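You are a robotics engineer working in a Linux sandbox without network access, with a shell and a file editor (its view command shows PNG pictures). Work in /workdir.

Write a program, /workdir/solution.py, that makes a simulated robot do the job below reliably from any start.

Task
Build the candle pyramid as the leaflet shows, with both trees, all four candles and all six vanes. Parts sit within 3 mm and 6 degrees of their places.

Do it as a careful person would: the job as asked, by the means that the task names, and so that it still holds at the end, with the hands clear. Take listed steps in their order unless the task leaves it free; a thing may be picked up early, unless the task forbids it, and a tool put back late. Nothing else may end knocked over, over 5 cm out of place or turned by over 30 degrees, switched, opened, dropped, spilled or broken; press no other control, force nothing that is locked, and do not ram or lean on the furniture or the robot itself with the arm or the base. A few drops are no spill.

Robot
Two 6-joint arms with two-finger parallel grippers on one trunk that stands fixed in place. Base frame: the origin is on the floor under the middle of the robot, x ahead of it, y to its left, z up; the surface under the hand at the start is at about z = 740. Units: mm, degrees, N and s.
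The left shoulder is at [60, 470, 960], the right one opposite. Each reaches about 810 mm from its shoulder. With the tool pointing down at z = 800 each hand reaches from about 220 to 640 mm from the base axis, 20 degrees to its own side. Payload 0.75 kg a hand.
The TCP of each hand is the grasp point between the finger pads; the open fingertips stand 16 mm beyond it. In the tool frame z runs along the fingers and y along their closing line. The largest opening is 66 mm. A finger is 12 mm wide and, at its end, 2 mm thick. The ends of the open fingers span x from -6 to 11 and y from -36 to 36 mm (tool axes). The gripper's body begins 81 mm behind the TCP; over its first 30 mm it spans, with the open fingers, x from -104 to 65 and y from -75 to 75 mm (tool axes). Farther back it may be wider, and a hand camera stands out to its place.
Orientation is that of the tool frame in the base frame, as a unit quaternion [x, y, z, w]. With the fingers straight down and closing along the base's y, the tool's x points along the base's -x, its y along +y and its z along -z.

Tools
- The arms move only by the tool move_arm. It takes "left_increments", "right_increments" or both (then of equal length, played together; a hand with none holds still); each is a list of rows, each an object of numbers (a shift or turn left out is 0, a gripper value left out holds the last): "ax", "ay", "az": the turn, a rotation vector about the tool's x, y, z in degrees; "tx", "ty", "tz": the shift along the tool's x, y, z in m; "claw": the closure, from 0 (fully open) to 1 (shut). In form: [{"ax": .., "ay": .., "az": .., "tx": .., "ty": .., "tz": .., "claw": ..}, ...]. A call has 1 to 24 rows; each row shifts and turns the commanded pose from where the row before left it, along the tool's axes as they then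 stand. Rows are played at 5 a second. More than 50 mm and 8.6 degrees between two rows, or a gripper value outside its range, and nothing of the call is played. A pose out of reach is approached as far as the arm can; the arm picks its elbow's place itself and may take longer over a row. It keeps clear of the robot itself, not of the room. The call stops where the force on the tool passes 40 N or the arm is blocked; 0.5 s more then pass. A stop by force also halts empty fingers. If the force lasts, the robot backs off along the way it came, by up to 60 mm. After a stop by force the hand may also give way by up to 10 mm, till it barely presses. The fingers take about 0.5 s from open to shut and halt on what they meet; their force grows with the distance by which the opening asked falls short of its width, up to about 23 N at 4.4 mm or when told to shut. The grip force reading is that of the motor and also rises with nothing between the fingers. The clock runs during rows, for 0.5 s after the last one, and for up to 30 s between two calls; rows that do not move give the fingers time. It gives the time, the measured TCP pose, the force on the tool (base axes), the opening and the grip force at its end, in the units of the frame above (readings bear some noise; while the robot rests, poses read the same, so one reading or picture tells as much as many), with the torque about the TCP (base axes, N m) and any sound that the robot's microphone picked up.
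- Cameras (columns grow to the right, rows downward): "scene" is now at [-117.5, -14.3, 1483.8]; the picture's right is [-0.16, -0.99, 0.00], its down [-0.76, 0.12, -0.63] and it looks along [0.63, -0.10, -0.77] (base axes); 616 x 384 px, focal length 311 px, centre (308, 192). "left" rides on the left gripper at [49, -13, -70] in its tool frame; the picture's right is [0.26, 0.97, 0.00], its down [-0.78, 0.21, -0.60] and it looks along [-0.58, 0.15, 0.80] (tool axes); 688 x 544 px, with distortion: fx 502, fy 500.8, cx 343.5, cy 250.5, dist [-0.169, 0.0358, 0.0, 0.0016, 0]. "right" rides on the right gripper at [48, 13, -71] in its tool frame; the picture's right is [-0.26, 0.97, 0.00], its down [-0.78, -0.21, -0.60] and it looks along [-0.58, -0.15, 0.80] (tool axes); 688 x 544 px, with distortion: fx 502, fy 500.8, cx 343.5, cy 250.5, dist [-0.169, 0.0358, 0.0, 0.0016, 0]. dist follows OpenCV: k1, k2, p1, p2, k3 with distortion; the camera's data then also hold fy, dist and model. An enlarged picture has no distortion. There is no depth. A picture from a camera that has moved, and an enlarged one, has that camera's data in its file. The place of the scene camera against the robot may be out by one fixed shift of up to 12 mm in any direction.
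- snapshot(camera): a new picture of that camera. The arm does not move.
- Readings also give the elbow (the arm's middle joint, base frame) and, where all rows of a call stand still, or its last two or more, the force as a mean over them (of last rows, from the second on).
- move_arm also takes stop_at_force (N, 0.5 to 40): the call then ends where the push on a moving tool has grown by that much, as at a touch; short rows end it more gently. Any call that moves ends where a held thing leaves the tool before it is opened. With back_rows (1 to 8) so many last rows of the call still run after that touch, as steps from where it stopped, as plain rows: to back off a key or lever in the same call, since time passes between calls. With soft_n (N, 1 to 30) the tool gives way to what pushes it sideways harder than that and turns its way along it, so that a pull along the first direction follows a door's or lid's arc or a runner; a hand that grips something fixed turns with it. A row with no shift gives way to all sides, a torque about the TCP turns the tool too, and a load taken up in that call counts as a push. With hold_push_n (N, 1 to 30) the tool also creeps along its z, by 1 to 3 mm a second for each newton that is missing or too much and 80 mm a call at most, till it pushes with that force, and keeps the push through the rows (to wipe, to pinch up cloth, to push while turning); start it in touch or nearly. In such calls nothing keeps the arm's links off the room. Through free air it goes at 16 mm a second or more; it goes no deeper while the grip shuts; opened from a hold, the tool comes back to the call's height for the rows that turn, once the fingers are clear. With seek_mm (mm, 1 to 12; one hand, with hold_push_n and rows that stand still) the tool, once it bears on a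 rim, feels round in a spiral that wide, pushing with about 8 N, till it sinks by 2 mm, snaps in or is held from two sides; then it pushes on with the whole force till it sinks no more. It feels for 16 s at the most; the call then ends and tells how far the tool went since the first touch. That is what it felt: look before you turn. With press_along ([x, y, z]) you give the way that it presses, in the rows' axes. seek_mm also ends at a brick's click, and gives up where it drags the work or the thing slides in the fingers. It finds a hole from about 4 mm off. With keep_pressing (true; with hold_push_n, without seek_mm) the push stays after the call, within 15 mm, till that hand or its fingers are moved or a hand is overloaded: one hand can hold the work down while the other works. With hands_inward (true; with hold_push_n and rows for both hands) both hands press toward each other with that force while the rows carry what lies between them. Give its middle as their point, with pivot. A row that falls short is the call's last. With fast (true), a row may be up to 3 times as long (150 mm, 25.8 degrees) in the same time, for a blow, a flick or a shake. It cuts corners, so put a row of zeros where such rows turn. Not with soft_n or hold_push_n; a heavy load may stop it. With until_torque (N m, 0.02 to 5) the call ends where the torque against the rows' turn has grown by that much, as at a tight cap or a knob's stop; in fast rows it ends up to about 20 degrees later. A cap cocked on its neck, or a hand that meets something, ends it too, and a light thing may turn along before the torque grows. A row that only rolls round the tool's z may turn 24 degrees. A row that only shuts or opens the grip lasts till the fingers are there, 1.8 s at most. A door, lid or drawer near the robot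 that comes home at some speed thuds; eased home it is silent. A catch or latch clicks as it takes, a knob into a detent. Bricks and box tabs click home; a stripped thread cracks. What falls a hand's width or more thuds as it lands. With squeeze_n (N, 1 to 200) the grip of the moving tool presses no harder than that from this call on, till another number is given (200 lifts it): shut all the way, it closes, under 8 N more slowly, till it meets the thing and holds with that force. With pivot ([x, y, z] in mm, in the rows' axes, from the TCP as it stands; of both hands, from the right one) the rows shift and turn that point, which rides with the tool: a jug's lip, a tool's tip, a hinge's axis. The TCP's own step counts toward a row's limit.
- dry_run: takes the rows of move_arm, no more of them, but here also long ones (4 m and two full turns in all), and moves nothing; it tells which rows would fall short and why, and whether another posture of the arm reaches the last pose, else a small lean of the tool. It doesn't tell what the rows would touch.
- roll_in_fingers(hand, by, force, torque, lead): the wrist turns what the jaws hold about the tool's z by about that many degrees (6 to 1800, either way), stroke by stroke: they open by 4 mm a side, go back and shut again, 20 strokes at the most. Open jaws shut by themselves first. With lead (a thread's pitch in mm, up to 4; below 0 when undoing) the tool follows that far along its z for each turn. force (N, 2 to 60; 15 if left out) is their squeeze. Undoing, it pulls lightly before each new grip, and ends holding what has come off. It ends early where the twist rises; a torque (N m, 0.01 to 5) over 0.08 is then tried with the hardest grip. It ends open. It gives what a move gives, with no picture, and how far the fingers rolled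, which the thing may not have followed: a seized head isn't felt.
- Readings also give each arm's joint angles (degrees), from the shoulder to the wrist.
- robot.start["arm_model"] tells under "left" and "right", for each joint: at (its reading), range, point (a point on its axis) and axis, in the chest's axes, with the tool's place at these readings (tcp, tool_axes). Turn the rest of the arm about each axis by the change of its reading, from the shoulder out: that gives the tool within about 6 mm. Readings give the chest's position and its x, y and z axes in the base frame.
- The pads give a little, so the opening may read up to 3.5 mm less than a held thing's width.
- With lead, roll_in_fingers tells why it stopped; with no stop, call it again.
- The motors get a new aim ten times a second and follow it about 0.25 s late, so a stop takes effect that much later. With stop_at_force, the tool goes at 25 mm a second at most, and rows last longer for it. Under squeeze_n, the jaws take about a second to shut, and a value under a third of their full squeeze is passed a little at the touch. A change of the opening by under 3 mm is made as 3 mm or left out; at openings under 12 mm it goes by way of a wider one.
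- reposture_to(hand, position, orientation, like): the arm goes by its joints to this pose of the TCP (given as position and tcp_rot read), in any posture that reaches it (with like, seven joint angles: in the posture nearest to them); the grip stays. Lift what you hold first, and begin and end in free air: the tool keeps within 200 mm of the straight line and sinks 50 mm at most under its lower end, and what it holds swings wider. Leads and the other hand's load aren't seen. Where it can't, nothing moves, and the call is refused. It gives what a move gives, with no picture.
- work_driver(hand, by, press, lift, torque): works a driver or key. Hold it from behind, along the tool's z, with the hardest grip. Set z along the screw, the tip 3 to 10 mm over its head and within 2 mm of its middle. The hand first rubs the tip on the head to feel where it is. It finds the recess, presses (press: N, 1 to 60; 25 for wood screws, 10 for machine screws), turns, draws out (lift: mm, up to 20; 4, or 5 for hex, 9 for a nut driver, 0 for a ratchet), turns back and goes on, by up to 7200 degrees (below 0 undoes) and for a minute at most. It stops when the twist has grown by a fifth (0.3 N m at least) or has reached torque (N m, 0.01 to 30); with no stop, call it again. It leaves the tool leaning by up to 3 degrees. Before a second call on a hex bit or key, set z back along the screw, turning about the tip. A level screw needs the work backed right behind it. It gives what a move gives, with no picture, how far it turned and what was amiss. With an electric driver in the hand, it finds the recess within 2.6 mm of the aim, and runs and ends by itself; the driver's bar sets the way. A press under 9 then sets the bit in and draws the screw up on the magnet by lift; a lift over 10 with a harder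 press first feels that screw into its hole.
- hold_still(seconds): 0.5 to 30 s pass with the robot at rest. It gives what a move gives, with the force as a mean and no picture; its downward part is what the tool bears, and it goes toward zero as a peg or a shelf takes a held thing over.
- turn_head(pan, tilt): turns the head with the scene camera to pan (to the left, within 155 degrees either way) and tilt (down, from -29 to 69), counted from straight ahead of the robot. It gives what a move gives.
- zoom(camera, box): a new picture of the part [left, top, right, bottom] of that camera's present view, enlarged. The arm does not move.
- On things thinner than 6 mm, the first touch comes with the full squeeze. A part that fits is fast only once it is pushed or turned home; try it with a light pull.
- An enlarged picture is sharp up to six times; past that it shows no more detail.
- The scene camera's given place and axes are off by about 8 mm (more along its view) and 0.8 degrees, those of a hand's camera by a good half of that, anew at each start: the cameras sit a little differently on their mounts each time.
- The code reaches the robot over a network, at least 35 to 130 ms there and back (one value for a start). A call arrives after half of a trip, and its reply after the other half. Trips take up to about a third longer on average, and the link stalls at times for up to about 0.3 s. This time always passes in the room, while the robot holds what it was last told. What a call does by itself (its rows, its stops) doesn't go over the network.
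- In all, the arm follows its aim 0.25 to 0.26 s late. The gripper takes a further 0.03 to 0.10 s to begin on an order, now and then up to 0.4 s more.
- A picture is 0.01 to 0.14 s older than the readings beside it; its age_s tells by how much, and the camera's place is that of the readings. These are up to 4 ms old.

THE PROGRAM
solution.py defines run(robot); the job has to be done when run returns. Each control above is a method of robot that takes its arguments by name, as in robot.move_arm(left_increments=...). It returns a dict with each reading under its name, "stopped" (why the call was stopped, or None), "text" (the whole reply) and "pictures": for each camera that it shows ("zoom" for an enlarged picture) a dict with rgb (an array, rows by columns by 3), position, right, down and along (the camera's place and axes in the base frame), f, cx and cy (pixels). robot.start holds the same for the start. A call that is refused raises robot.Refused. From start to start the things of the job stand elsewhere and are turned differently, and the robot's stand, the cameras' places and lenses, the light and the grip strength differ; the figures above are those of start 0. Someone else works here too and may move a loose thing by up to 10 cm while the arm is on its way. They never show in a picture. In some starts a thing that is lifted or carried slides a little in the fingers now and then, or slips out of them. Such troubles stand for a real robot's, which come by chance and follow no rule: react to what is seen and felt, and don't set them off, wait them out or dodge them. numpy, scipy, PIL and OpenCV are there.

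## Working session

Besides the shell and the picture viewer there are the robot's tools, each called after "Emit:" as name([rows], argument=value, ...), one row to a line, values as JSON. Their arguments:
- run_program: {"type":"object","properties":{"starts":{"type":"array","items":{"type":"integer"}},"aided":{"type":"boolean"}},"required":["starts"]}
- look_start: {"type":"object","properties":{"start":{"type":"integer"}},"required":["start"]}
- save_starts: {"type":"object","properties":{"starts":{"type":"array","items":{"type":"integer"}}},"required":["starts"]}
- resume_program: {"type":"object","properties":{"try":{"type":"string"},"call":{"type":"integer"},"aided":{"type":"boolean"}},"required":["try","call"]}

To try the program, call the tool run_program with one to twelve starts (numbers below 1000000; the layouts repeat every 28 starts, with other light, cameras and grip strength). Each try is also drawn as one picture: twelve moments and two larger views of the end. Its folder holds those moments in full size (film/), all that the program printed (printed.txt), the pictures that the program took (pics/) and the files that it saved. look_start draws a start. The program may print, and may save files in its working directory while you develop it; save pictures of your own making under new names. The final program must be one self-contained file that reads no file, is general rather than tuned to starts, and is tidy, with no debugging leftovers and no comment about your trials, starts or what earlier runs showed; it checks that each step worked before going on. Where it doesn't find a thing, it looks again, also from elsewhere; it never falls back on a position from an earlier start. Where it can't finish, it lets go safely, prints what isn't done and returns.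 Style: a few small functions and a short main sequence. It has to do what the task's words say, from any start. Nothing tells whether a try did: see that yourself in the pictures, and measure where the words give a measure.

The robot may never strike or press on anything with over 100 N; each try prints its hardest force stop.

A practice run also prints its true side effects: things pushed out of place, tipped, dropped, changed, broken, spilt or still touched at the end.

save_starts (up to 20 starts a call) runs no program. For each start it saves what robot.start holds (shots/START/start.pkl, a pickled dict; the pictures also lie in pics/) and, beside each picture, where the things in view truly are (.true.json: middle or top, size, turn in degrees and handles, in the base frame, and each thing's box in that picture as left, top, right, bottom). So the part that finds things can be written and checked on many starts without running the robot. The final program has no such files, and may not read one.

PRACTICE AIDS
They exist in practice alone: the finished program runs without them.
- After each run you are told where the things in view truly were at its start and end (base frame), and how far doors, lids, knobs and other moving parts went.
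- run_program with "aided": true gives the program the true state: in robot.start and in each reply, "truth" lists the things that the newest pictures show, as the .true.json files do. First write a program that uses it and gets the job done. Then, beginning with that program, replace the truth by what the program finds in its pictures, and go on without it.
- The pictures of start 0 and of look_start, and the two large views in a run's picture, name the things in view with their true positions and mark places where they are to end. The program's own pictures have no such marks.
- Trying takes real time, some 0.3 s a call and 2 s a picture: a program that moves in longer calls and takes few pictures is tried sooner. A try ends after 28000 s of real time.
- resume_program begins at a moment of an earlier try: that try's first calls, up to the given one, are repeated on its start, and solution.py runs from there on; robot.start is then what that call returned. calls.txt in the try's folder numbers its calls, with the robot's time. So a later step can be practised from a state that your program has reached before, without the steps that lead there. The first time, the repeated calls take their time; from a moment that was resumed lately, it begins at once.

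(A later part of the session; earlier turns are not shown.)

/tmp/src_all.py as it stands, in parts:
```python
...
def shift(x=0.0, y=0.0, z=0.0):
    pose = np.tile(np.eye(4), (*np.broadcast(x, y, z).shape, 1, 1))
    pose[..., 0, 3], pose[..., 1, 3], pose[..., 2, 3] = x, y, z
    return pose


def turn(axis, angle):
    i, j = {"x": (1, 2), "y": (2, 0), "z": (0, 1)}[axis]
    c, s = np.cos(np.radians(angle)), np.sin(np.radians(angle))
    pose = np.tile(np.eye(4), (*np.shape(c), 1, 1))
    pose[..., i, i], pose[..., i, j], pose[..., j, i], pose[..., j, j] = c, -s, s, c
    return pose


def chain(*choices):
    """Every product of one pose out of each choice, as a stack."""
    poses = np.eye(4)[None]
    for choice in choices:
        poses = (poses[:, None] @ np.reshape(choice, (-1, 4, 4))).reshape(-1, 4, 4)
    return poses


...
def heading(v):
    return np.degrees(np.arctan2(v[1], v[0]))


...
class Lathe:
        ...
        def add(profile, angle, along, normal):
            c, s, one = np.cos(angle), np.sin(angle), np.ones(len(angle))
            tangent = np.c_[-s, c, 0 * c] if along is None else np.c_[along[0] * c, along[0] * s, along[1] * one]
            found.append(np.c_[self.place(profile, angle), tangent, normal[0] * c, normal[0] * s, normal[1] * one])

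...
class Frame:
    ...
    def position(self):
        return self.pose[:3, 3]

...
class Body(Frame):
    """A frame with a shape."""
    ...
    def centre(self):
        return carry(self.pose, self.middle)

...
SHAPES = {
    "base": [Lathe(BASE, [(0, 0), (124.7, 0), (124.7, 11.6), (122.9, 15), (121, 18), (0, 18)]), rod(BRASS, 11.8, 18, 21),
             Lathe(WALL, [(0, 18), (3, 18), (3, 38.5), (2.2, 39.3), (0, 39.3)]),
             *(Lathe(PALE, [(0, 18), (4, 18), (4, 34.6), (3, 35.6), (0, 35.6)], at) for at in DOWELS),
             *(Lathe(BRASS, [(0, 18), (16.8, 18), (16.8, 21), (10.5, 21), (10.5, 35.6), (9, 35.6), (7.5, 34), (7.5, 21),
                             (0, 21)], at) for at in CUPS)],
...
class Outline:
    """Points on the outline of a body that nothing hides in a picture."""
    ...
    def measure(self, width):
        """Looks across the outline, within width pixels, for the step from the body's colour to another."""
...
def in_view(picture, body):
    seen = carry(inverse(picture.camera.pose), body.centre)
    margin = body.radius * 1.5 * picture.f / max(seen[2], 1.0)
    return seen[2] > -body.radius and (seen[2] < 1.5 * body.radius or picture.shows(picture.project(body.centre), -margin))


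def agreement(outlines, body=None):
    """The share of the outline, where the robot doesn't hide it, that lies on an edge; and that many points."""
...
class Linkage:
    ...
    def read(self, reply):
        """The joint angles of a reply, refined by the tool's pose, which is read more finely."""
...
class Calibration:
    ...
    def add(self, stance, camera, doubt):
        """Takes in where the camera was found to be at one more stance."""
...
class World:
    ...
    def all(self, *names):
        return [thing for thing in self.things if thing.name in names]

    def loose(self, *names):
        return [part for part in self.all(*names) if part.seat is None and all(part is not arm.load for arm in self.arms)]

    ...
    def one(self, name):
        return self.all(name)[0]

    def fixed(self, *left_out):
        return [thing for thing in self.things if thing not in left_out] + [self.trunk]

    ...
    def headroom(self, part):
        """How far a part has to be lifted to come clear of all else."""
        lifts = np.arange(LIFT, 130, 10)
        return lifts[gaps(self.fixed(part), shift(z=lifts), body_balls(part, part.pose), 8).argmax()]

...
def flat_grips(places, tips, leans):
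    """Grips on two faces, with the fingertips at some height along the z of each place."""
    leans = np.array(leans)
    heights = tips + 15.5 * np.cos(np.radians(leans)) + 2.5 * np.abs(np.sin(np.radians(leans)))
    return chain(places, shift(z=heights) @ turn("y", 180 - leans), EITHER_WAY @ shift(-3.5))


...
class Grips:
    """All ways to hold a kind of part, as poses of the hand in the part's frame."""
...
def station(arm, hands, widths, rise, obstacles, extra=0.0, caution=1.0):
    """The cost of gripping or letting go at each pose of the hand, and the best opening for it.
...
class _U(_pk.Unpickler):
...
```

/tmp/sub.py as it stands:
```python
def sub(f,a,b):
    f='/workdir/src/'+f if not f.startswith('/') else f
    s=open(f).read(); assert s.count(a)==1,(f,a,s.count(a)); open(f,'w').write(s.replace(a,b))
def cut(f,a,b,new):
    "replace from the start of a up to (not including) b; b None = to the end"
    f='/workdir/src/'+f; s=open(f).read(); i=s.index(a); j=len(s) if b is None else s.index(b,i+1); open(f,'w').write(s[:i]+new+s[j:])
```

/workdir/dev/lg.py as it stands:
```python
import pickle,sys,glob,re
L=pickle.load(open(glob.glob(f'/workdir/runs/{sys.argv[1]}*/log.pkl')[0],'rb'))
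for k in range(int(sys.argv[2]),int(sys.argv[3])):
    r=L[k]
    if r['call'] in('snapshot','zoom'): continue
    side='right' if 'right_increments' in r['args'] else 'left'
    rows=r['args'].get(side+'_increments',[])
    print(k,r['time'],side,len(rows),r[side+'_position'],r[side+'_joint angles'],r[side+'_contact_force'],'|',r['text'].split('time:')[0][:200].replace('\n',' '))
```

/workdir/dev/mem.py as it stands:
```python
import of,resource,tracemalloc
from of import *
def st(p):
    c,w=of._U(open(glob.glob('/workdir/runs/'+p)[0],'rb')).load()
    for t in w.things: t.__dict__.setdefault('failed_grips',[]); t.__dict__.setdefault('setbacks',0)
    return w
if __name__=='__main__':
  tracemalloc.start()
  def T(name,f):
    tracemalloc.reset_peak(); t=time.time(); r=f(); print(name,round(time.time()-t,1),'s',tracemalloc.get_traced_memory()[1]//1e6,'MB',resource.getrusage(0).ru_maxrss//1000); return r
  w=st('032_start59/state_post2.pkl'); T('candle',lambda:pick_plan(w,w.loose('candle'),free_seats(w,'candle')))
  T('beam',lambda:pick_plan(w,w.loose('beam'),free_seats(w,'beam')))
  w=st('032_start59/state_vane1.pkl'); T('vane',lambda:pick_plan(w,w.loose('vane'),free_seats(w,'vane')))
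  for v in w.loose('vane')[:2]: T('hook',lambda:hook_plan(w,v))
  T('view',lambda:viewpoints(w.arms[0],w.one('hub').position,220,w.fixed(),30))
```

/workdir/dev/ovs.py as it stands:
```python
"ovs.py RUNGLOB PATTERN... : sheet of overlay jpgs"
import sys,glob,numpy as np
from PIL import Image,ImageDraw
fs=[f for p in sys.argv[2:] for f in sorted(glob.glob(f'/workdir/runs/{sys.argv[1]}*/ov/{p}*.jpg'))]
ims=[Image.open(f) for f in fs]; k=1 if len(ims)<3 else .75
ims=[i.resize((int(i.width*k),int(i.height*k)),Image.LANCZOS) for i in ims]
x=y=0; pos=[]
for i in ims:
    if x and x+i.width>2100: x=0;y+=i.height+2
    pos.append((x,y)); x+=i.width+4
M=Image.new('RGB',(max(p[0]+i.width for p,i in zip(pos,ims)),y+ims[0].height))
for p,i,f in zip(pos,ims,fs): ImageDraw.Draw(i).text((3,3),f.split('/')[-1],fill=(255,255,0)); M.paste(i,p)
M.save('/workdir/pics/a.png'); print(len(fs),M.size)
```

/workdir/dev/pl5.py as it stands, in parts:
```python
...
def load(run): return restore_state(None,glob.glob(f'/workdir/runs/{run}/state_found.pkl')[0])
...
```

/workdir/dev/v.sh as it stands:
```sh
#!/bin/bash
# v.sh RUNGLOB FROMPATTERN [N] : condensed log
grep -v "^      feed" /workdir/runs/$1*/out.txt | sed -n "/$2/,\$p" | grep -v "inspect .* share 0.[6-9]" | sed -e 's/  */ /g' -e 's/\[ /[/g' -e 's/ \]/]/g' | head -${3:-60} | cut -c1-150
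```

```bash
cd /workdir; dev/v.sh 037_start112 "STATE vane4" 75 | grep -v "board tray\|before release\|spin option" | cut -c1-140 | tail -52; ls runs/037_start112/ov | grep jpg | awk -F_ '($1>1105&&$1<1380)' | sed 's/_vane.jpg//' | tr '\n' ' '; sed -n '/turntable try 1/,/turntable try 2/p' runs/037_start112/out.txt | tail -8 | cut -c1-150
```

```text
 meeting share 0.90 drift [-0.2 0.2 -0.7 -0.1 -0. 0.]
 surprise 9.4 travel 9
 grasp miss [0.6 -0.9 -0.2 0.2 0.3 -0.1] opening 1.8 width 2.7
 in hand share 0.76 moved [0.3 0.1 0.8 -0.2 -0.9 -0.5] opening 1.8
 pass cost 11.0 direct 18.3 (array([13., 0., 12.]), array([420., 160., 940.]))
 in hand share 0.78 moved [-0. -0.1 0.7 -0.2 -0.5 0.3] opening 1.8
 meeting share 0.89 drift [0.1 -0.5 -0.5 -0. -0. -0.]
 grasp miss [-1.8 -2.5 -1.6 0.3 0.4 -0.3] opening 11.3 width 11.8
 in hand share 0.69 moved [2.4 -1. 0.9 -3.6 2. 2.] opening 11.3
 place cost 4.1 left open 21
 in hand share 0.17 moved [11.5 0.2 -0.6 -0.2 -36.6 -0.1] opening 11.3
Setback: the vane is not in the hand as it should be
vane try 3 call 1205 cpu 535
 in hand share 0.57 moved [1.5 0.5 3.1 0.7 0.8 0.1] opening 11.3
 spin hub share 0.43 by -0
 spin hub share 0.43 by -0
 rotor holds 4
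 place cost 1.7 left open 21
 in hand share 0.03 moved [5. -0. -5.1 -0. -40.5 0.] opening 11.3
Setback: the vane is not in the hand as it should be
vane try 4 call 1228 cpu 560
 in hand share 0.67 moved [-0.1 0.4 -0.2 0.8 0.3 -0.1] opening 11.2
 spin hub share 0.44 by -0
 spin hub share 0.44 by -0
 rotor holds 4
 place cost 1.7 left open 21
 in hand share 0.03 moved [4.9 -0. -5.5 0. -42. 0.] opening 11.2
Setback: the vane is not in the hand as it should be
vane try 5 call 1251 cpu 584
 spin hub share 0.44 by 0
 spin hub share 0.44 by 0
 rotor holds 4
 gone vane -2211 0.00 at [499. 440. 795.]
 found vane area 2592 at [441. 476. 755.] tilt 156
 identify vane share 0.89 merit 1130/1086 at [443.9 478.6 751.9] tilt 155
 identify vane share 0.77 merit 1141/1067 at [443.9 478.6 752.] tilt 155
 identify vane share 0.74 merit 1409/1200 at [442.9 478.3 753.8] tilt 147
 pick vane cost 6.4 left at [0. -0. -8.] lean 33 width 11.8 open 20 skew 0
 standoff share 0.63 moved [0.2 0.6 0.8 -2.1 0.8 0.1]
 grasp miss [1.3 -0.8 0.7 0. -0.2 -0.] opening 10.8 width 11.8
 in hand share 0.66 moved [-0.3 0.3 -0.7 0.3 -1.1 -1.1] opening 10.8
 pass cost 6.2 direct inf (array([16., -0., 21.]), array([420., 160., 1010.]))
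 in hand share 0.73 moved [-1. -0.1 0.5 0.3 1.3 1.5] opening 10.8
 meeting share 0.84 drift [-0.1 0.5 0.2 0. 0. 0.]
 grasp miss [-0.7 -1. -1.6 -0.1 0. -0.] opening 10.8 width 11.8
 in hand share 0.81 moved [-1.9 0.2 0.6 -0. -0.1 0.1] opening 10.8
 place cost 0.2 right open 28
 in hand share 0.90 moved [2.6 -0.3 0.1 0. -0.1 -0.4] opening 10.8
Setback: the pyramid is not where it was
vane try 6 call 1332 cpu 663
 in hand share 0.53 moved [0.4 -0.4 2.2 1. -0.5 -0.5] opening 10.8
 spin hub share 0.44 by 0
1109_seated 1113_standoff 1133_stock.jpg 1137_locate 1140_standoff 1154_grip 1161_grip 1161_meeting 1174_grip 1181_grip 1181_meeting 1197_grip 1205_grip 1211_grip 1221_stock.jpg 1228_grip 1234_grip 1244_stock.jpg 1251_grip 1280_stock.jpg 1284_locate 1287_locate 1290_locate 1294_standoff 1305_grip 1313_grip 1313_meeting 1324_grip 1332_grip 1338_grip 1348_stock.jpg 1355_grip 1361_grip 1371_stock.jpg 1378_grip       feed aim 4.1 miss [-0.   0.2 -5.4  0.1  0.1  0. ] F [ 1.5 -0.3  3.7]
      feed aim 1.6 miss [ 0.3  0.4 -2.6  0.1  0.1  0. ] F [3.2 0.7 4.4]
      feed aim -0.0 miss [ 0.9  0.2  0.9  0.1 -0.2  0.1] F [-11.4  -3.8   2.4]
   grasp miss [-0.3 -0.3  0.5 -0.  -0.2  0.1] opening 21.1 width 22.0
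   in hand share 0.87 moved [-0.9  0.5 -0.4  0.5  0.6 -0.4] opening 21.1
  place cost 0.0 right open 39
Setback: the left arm did not get where it was sent
turntable try 2 call 103 cpu 44
```

```bash
cd /workdir; python dev/ovs.py 037_start112 1109_seated 1197_grip 1205_grip 1211_grip 1228_grip 1332_grip 1348_stock; python dev/lg.py 037_start112 92 104 | cut -c1-260;  python dev/lg.py 037_start112 1109 1120 | cut -c1-300
```

```text
7 (1464, 2532)
92 234.7 right 3 [521.2, -337.2, 793.3] [17.1, 37.1, 0.0, 87.6, -3.3, 54.1, -79.0] [2.6, 0.8, 4.4] | 
93 235.9 right 3 [520.9, -337.2, 791.3] [17.1, 37.3, 0.0, 87.7, -3.3, 53.8, -78.9] [1.5, -0.3, 3.7] | 
94 237.2 right 3 [520.5, -337.4, 788.4] [17.1, 37.5, 0.0, 87.9, -3.3, 53.3, -78.9] [3.2, 0.7, 4.4] | 
95 238.4 right 3 [519.9, -337.3, 784.9] [17.1, 38.0, 0.0, 87.8, -3.2, 53.2, -78.9] [-11.4, -3.8, 2.4] | 
96 239.4 right 1 [521.0, -336.7, 785.3] [17.1, 38.1, 0.0, 87.4, -3.1, 53.4, -79.0] [-12.3, -4.6, 2.3] | 
97 242.2 right 11 [519.4, -337.8, 818.1] [17.1, 34.7, 0.0, 86.4, -3.1, 58.5, -79.0] [-0.6, 0.1, -7.8] | 
100 247.0 right 18 [494.1, -119.0, 831.3] [40.0, 48.8, 0.0, 57.1, -3.1, 72.8, 39.0] [-15.9, -13.0, 0.4] | 
101 252.7 left 24 [507.7, 358.8, 1181.8] [36.2, -2.0, 0.0, 96.9, -74.8, 65.2, -61.0] [-7.4, 4.5, -3.1] | 
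102 256.1 left 24 [394.0, -89.2, 1082.6] [69.3, 30.2, 0.0, 83.0, -123.0, 43.2, -91.9] [-6.0, 12.6, 0.4] | 
103 256.9 left 1 [394.2, -89.8, 1083.8] [69.3, 30.2, 0.0, 82.8, -123.0, 43.1, -92.0] [-5.8, 11.8, 1.3] | 
1110 1994.6 right 20 [279.3, -546.4, 1103.6] [-16.0, -24.5, 0.0, 105.9, -3.7, 97.0, -16.1] [8.3, -1.1, 5.4] | 
1111 1998.3 left 15 [392.4, 130.2, 802.6] [58.5, 29.7, 0.0, 116.4, -91.0, 32.1, 1.6] [-1.3, 0.4, 4.1] | 
1112 1999.1 left 1 [392.3, 130.3, 802.4] [58.5, 29.7, 0.0, 116.4, -91.0, 32.0, 1.6] [-0.5, 0.5, 3.5] | 
1114 2000.7 left 1 [392.4, 129.9, 802.0] [58.5, 29.8, 0.0, 116.4, -91.4, 32.0, 2.1] [2.2, -2.6, 2.7] | 
1115 2002.6 left 6 [411.6, 126.5, 783.1] [56.3, 34.2, 0.0, 112.9, -94.5, 30.9, 3.4] [-5.6, 6.2, 4.1] | 
1116 2004.2 left 5 [424.1, 124.1, 774.9] [55.0, 36.5, 0.0, 110.3, -94.9, 30.2, 2.9] [-5.1, 5.6, 5.7] | 
1117 2005.4 left 3 [426.0, 123.9, 772.1] [54.8, 37.1, 0.0, 110.1, -96.4, 30.1, 4.1] [-5.1, 5.3, 6.3] | 
1118 2006.7 left 3 [428.1, 123.2, 770.3] [54.7, 37.5, 0.0, 109.7, -96.7, 30.1, 4.1] [-5.7, 6.4, 5.5] | 
1119 2007.9 left 3 [429.5, 122.9, 769.2] [54.5, 37.9, 0.0, 109.4, -97.0, 30.1, 4.1] [-5.6, 6.0, 4.3] | 
```

View /workdir/pics/a.png

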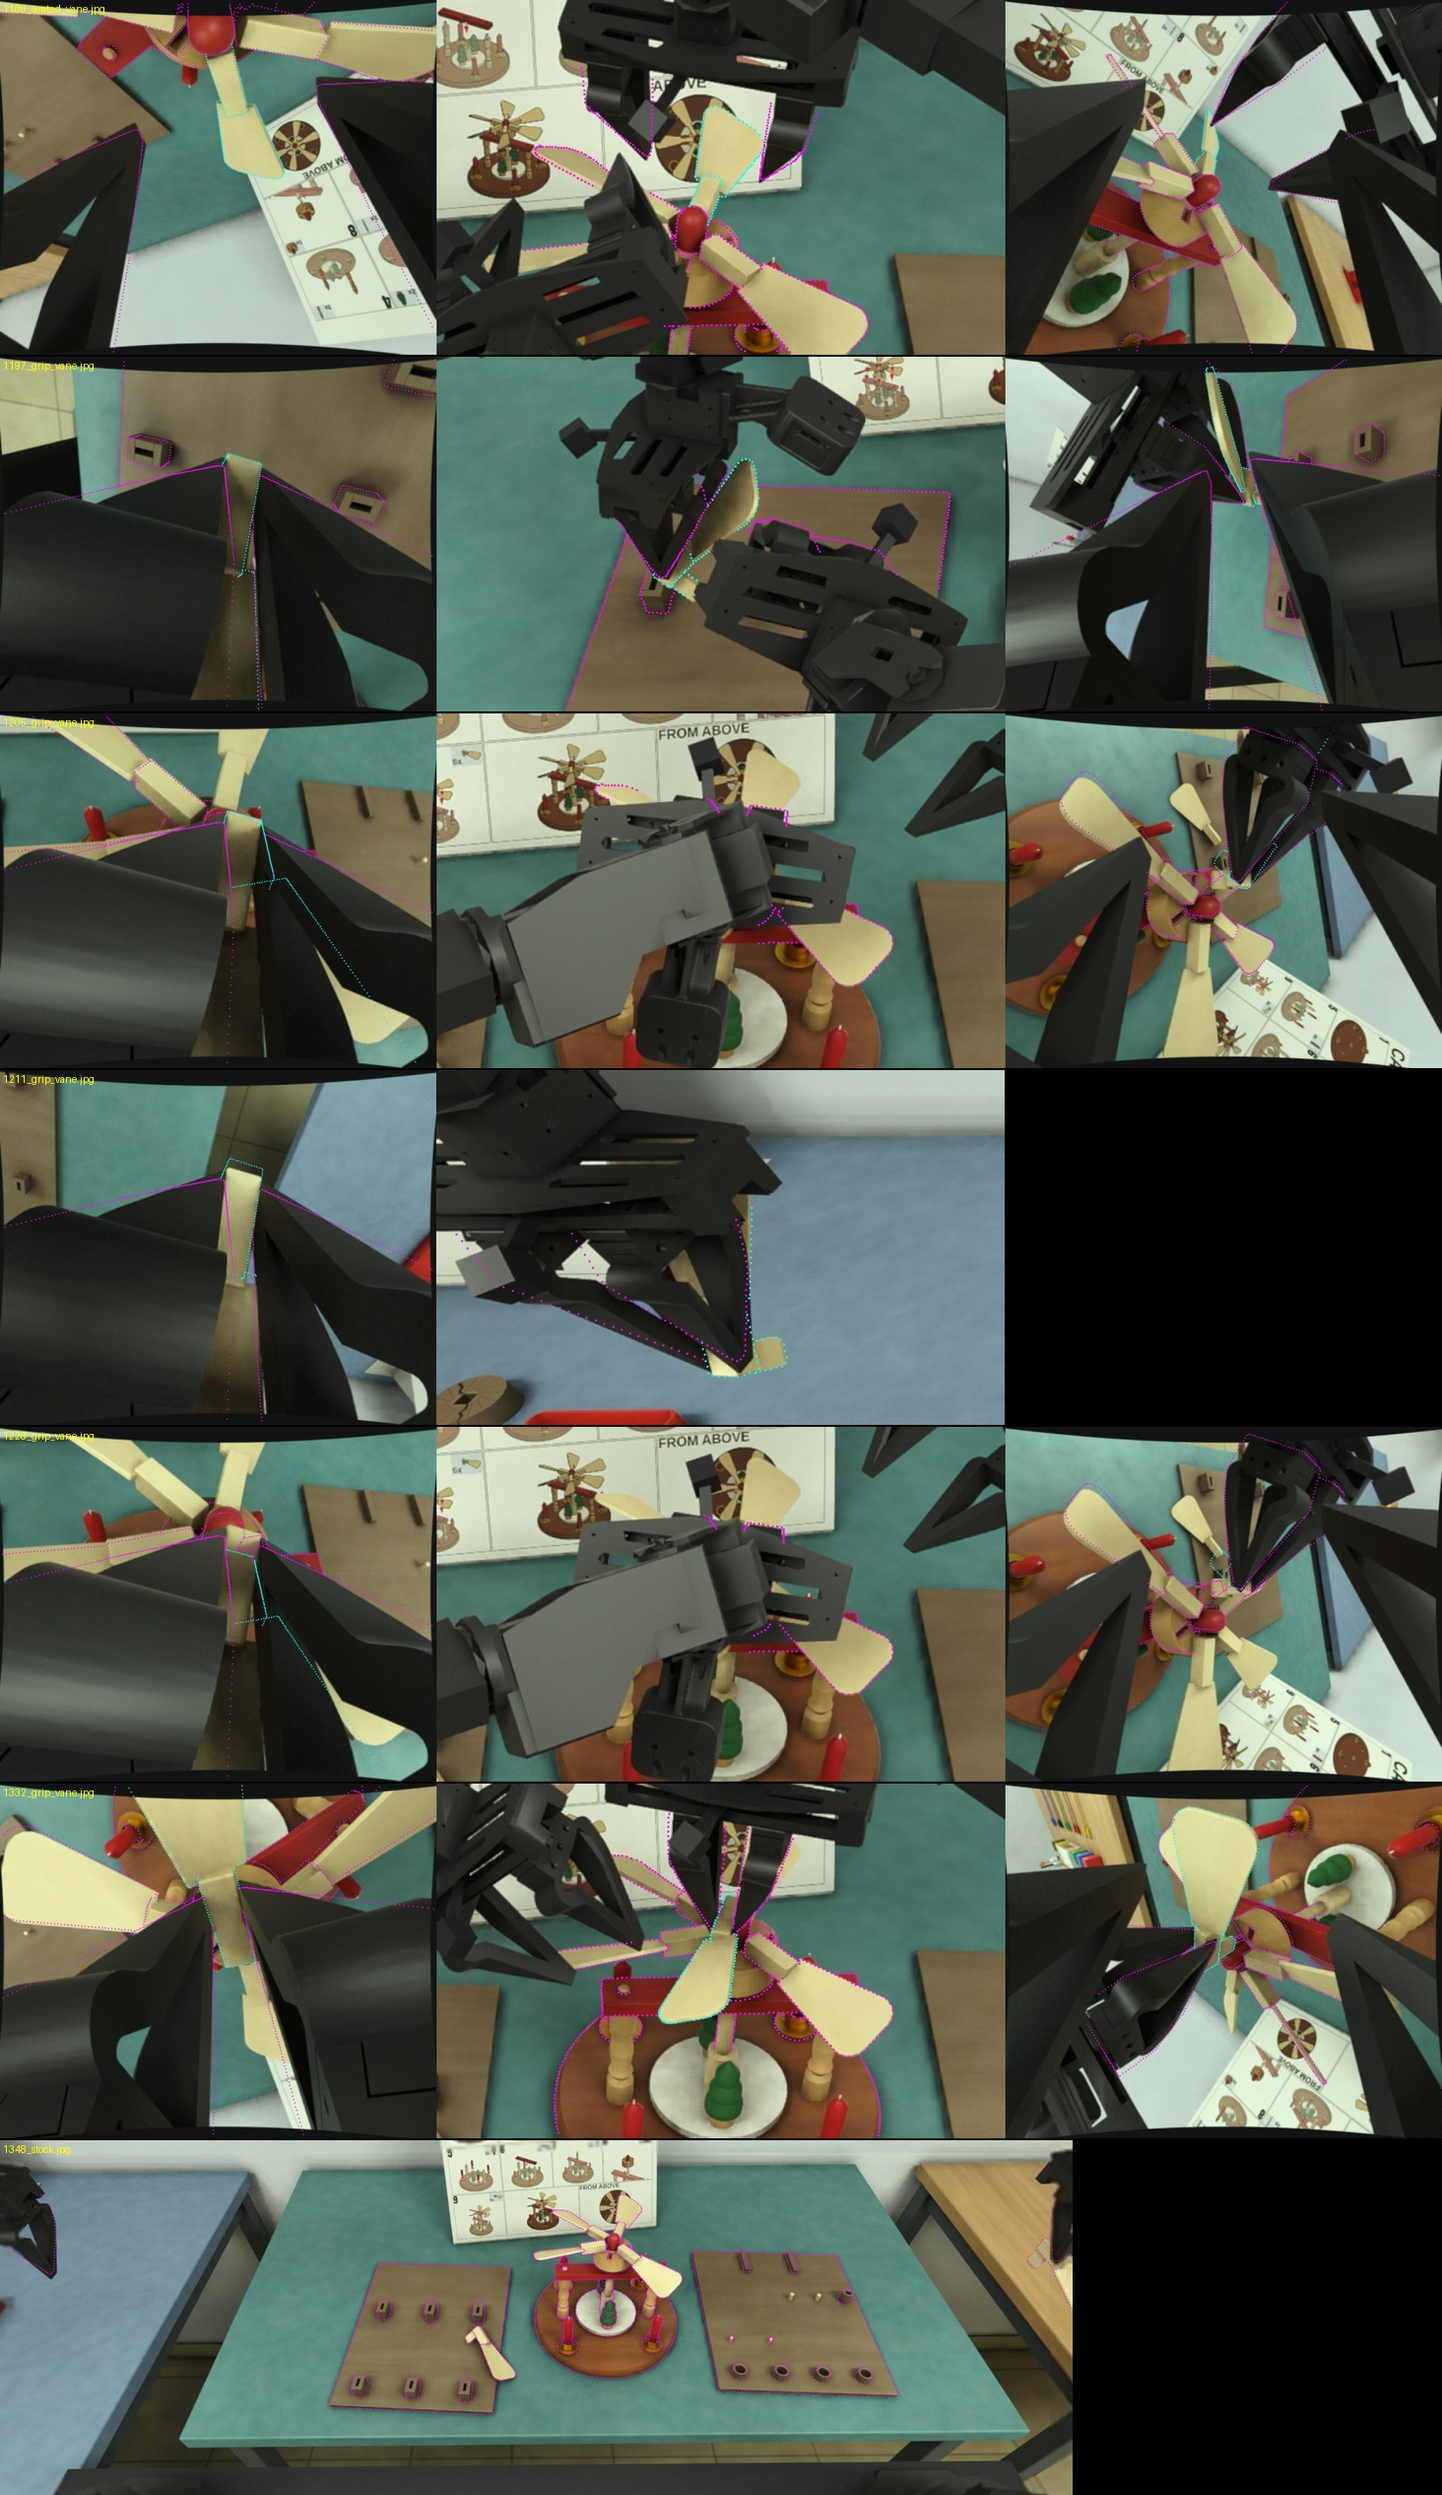

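```bash
cd /workdir/dev; cat > vp0.py <<'E'
"collect situations with loose vanes"
from mem import *
out=[];seen=[]
fs=sorted(glob.glob('/workdir/runs/03[3-7]*/state_vane1.pkl'))+sorted(glob.glob('/workdir/runs/03[3-7]*/ov/*locate_vane.pkl'))
for f in fs:
    try: r=of._U(open(f,'rb')).load()
    except Exception as e: continue
    w=r[1] if 'state_' in f else r[0]
    if not w.all('hub') or w.one('hub').seat is None: continue
    for p in (w.loose('vane') if 'state_' in f else [r[2]]):
        if p.centre[2]>800 or p.centre[0]<240: continue
        if 'state_' not in f and agreement([ (lambda o:(o.measure(3),o)[1])(Outline(q,p,w.things)) for q in r[1] if in_view(q,p)])[0]<0.7: continue
        if any(np.linalg.norm(p.centre-c)<9 and np.abs(p.pose[:3,:3]-R).max()<0.15 for c,R in seen): continue
        seen.append((p.centre,p.pose[:3,:3]))
        out.append((f.split('runs/')[1][:13]+f[-22:-16],p.pose,[(t.name,t.pose) for t in w.fixed(p)[:-1] if t not in w.loose('vane')]))
pickle.dump(out,open('vposes.pkl','wb')); print(len(out))
E
time python vp0.py
cat > vp1.py <<'E'
from mem import *
S=pickle.load(open('vposes.pkl','rb')); w=st('037_start127/state_vane5.pkl'); g=Grips('vane'); print(len(g.poses),'grips',{x:int((g.widths.round(1)==x).sum()) for x in np.unique(g.widths.round(1))})
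n=0
for name,pose,things in S:
    w.things=[Body(a,SHAPES[a],b) for a,b in things]; p=w.add('vane',pose); hr=w.headroom(p)
    c=np.min([station(arm,(p.pose@g.poses)[None],g.widths,hr,w.fixed(p),g.drawbacks)[0][0] for arm in w.arms],0)
    old=np.isin(g.widths,(11.8,13.2,2.7))
    if c[old].min()>3.2:
        n+=1; d=np.linalg.norm((p.position-w.arms[0].true.shoulder[:3,3])[:2])
        print(name,p.position.round(),f'd{d:.0f} yaw {heading(p.pose[:,0]):.0f} roll {np.degrees(np.arctan2(p.pose[2,1],p.pose[2,2])):.0f}',{float(x):float(c[g.widths.round(1)==x].min().round(1)) for x in np.unique(g.widths.round(1)) if c[g.widths.round(1)==x].min()<np.inf})
print(n,len(S))
E
time python vp1.py | sed 's/  */ /g; s/np.float64//g'
```

```text
213
362 grips {(2.7): 52, (11.8): 244, (13.2): 66}
033_start93/start93 [263. 48. 745.] d466 yaw -103 roll -76 {}
034_start99/start99 [504. 350. 761.] d457 yaw 120 roll 133 {}
036_start102/art102 [573. 74. 749.] d645 yaw 58 roll -64 {}
036_start106/art106 [686. 147. 756.] d701 yaw 43 roll -76 {}
036_start106/art106 [552. 276. 767.] d526 yaw 14 roll -32 {}
036_start107/art107 [749. 282. 753.] d711 yaw 58 roll -50 {}
036_start107/art107 [709. 214. 756.] d695 yaw -43 roll -68 {13.2: 4.5}
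036_start108/art108 [575. 29. 749.] d675 yaw -1 roll -60 {}
037_start101/art101 [707. 176. 753.] d708 yaw 124 roll -81 {}
037_start103/art103 [632. 141. 757.] d657 yaw 179 roll 150 {}
037_start111/art111 [566. 225. 751.] d560 yaw 77 roll -63 {}
037_start111/art111 [261. 235. 745.] d307 yaw -109 roll -76 {13.2: 3.7}
037_start115/art115 [612. 39. 747.] d698 yaw 77 roll -75 {}
037_start115/art115 [309. 134. 756.] d416 yaw 39 roll -37 {}
037_start127/art127 [258. 326. 752.] d242 yaw -14 roll -50 {}
037_start135/art135 [744. 291. 753.] d704 yaw 59 roll -49 {}
037_start135/art135 [705. 222. 755.] d689 yaw -42 roll -68 {13.2: 4.3}
033_start90/ov/1981 [ 617. -409. 748.] d1038 yaw 89 roll -76 {}
036_start102/v/1170 [531. 104. 752.] d593 yaw 12 roll -49 {}
036_start107/v/1094 [736. 287. 753.] d698 yaw 41 roll -75 {}
036_start107/v/1114 [717. 306. 753.] d675 yaw -12 roll -76 {13.2: 3.6}
036_start108/v/1005 [541. 60. 758.] d630 yaw -2 roll -58 {}
037_start101/v/1083 [682. 182. 754.] d683 yaw 119 roll -78 {}
037_start103/v/1118 [614. 147. 751.] d638 yaw 155 roll 130 {}
037_start103/v/1138 [576. 168. 753.] d596 yaw 170 roll 135 {}
037_start103/v/1159 [538. 182. 752.] d555 yaw -180 roll 133 {}
037_start111/v/1132 [515. 245. 752.] d505 yaw 57 roll -54 {}
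037_start111/v/1151 [471. 268. 753.] d455 yaw 14 roll -49 {}
037_start115/v/0975 [570. 69. 747.] d646 yaw 51 roll -75 {}
037_start115/v/0994 [529. 106. 746.] d591 yaw 8 roll -75 {}
037_start115/v/1018 [515. 121. 747.] d571 yaw -4 roll -76 {}
037_start135/v/1230 [696. 303. 754.] d655 yaw 57 roll -75 {}
037_start135/v/1247 [648. 314. 753.] d605 yaw 52 roll -75 {}
037_start135/v/1264 [599. 327. 753.] d555 yaw 8 roll -76 {}
34 213
real	0m46.464s
user	0m43.251s
sys	0m1.207s

real	0m16.854s
user	0m17.056s
sys	0m0.103s
```

```bash
cd /workdir/dev; cp -r ../src /tmp/src_037; cat sub.py; cat > vp2.py <<'E'
from mem import *
import of
base_fam=of.grip_families
def fam(name):
    s,f=base_fam(name); steep=np.arange(-60,61,15)
    f=list(f)
    f.append((flat_grips(chain(shift(z=[-9,-13]),turn('x',np.arange(60,301,20)),turn('z',90)),-3,[0]),14.0,2))
    for roll in (22,45,68,112,135,158):
        wd=round(11.8*abs(np.cos(np.radians(roll)))+13.2*abs(np.sin(np.radians(roll))),1)
        f+=[(flat_grips(shift(x,0,6.6)@turn('x',[roll,roll+180]),tips,a),wd,2) for tips in (-6,) for x,a in ((4,steep[::2]),(22,steep[::2]))]
    b=shift(z=6.6)@turn('x',28)
    for x,wd in ((50,29.3),(92,45)):
        f.append((flat_grips(chain(b@shift(x),turn('x',[0,180])),-3,steep[::2]),wd,2))
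    f.append((flat_grips(chain(shift(z=-12),turn('y',np.arange(150,301,30))),-3,[0]),4.0,2))
    return s,f
of.grip_families=fam
exec(open('vp1.py').read().replace('from mem import *',''))
E
time python vp2.py | sed 's/  */ /g; s/np.float64//g'
```

```text
def _p(f): return f if f.startswith('/') else '/workdir/src/'+f+('' if f.endswith('.py') else '.py')
def sub(f,a,b):
    f=_p(f); s=open(f).read(); assert s.count(a)==1,(f,a,s.count(a)); open(f,'w').write(s.replace(a,b))
def cut(f,a,b,new):
    "replace from the start of a up to (not including) b; b None = to the end"
    f=_p(f); s=open(f).read(); i=s.index(a); j=len(s) if b is None else s.index(b,i+1); open(f,'w').write(s[:i]+new+s[j:])
543 grips {(2.7): 52, (4.0): 11, (11.8): 244, (13.2): 66, (14.0): 44, (15.9): 38, (16.7): 24, (17.7): 37, (29.3): 10, (45.0): 17}
033_start93/start93 [263. 48. 745.] d466 yaw -103 roll -76 {16.7: 4.0}
034_start99/start99 [504. 350. 761.] d457 yaw 120 roll 133 {4.0: 2.2, 14.0: 2.0}
036_start102/art102 [573. 74. 749.] d645 yaw 58 roll -64 {17.7: 4.5}
036_start106/art106 [686. 147. 756.] d701 yaw 43 roll -76 {}
036_start106/art106 [552. 276. 767.] d526 yaw 14 roll -32 {29.3: 5.4}
036_start107/art107 [749. 282. 753.] d711 yaw 58 roll -50 {}
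036_start107/art107 [709. 214. 756.] d695 yaw -43 roll -68 {13.2: 4.5}
036_start108/art108 [575. 29. 749.] d675 yaw -1 roll -60 {}
037_start101/art101 [707. 176. 753.] d708 yaw 124 roll -81 {}
037_start103/art103 [632. 141. 757.] d657 yaw 179 roll 150 {29.3: 4.0}
037_start111/art111 [566. 225. 751.] d560 yaw 77 roll -63 {16.7: 2.0, 17.7: 2.4}
037_start111/art111 [261. 235. 745.] d307 yaw -109 roll -76 {13.2: 3.7, 16.7: 5.0}
037_start115/art115 [612. 39. 747.] d698 yaw 77 roll -75 {}
037_start115/art115 [309. 134. 756.] d416 yaw 39 roll -37 {15.9: 3.9, 17.7: 2.1, 29.3: 3.0}
037_start127/art127 [258. 326. 752.] d242 yaw -14 roll -50 {17.7: 4.6}
037_start135/art135 [744. 291. 753.] d704 yaw 59 roll -49 {}
037_start135/art135 [705. 222. 755.] d689 yaw -42 roll -68 {13.2: 4.3}
033_start90/ov/1981 [ 617. -409. 748.] d1038 yaw 89 roll -76 {14.0: 5.3, 16.7: 2.6}
036_start102/v/1170 [531. 104. 752.] d593 yaw 12 roll -49 {17.7: 3.6}
036_start107/v/1094 [736. 287. 753.] d698 yaw 41 roll -75 {}
036_start107/v/1114 [717. 306. 753.] d675 yaw -12 roll -76 {13.2: 3.6}
036_start108/v/1005 [541. 60. 758.] d630 yaw -2 roll -58 {15.9: 5.4, 17.7: 2.5}
037_start101/v/1083 [682. 182. 754.] d683 yaw 119 roll -78 {16.7: 4.6, 17.7: 6.4}
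037_start103/v/1118 [614. 147. 751.] d638 yaw 155 roll 130 {}
037_start103/v/1138 [576. 168. 753.] d596 yaw 170 roll 135 {14.0: 2.0, 17.7: 4.4}
037_start103/v/1159 [538. 182. 752.] d555 yaw -180 roll 133 {14.0: 2.0}
037_start111/v/1132 [515. 245. 752.] d505 yaw 57 roll -54 {14.0: 5.1, 16.7: 2.2, 17.7: 2.0}
037_start111/v/1151 [471. 268. 753.] d455 yaw 14 roll -49 {16.7: 4.5, 17.7: 3.6}
037_start115/v/0975 [570. 69. 747.] d646 yaw 51 roll -75 {}
037_start115/v/0994 [529. 106. 746.] d591 yaw 8 roll -75 {16.7: 4.0}
037_start115/v/1018 [515. 121. 747.] d571 yaw -4 roll -76 {}
037_start135/v/1230 [696. 303. 754.] d655 yaw 57 roll -75 {}
037_start135/v/1247 [648. 314. 753.] d605 yaw 52 roll -75 {16.7: 3.9, 45.0: 5.2}
037_start135/v/1264 [599. 327. 753.] d555 yaw 8 roll -76 {}
34 213
real	0m25.990s
user	0m26.075s
sys	0m0.217s
```

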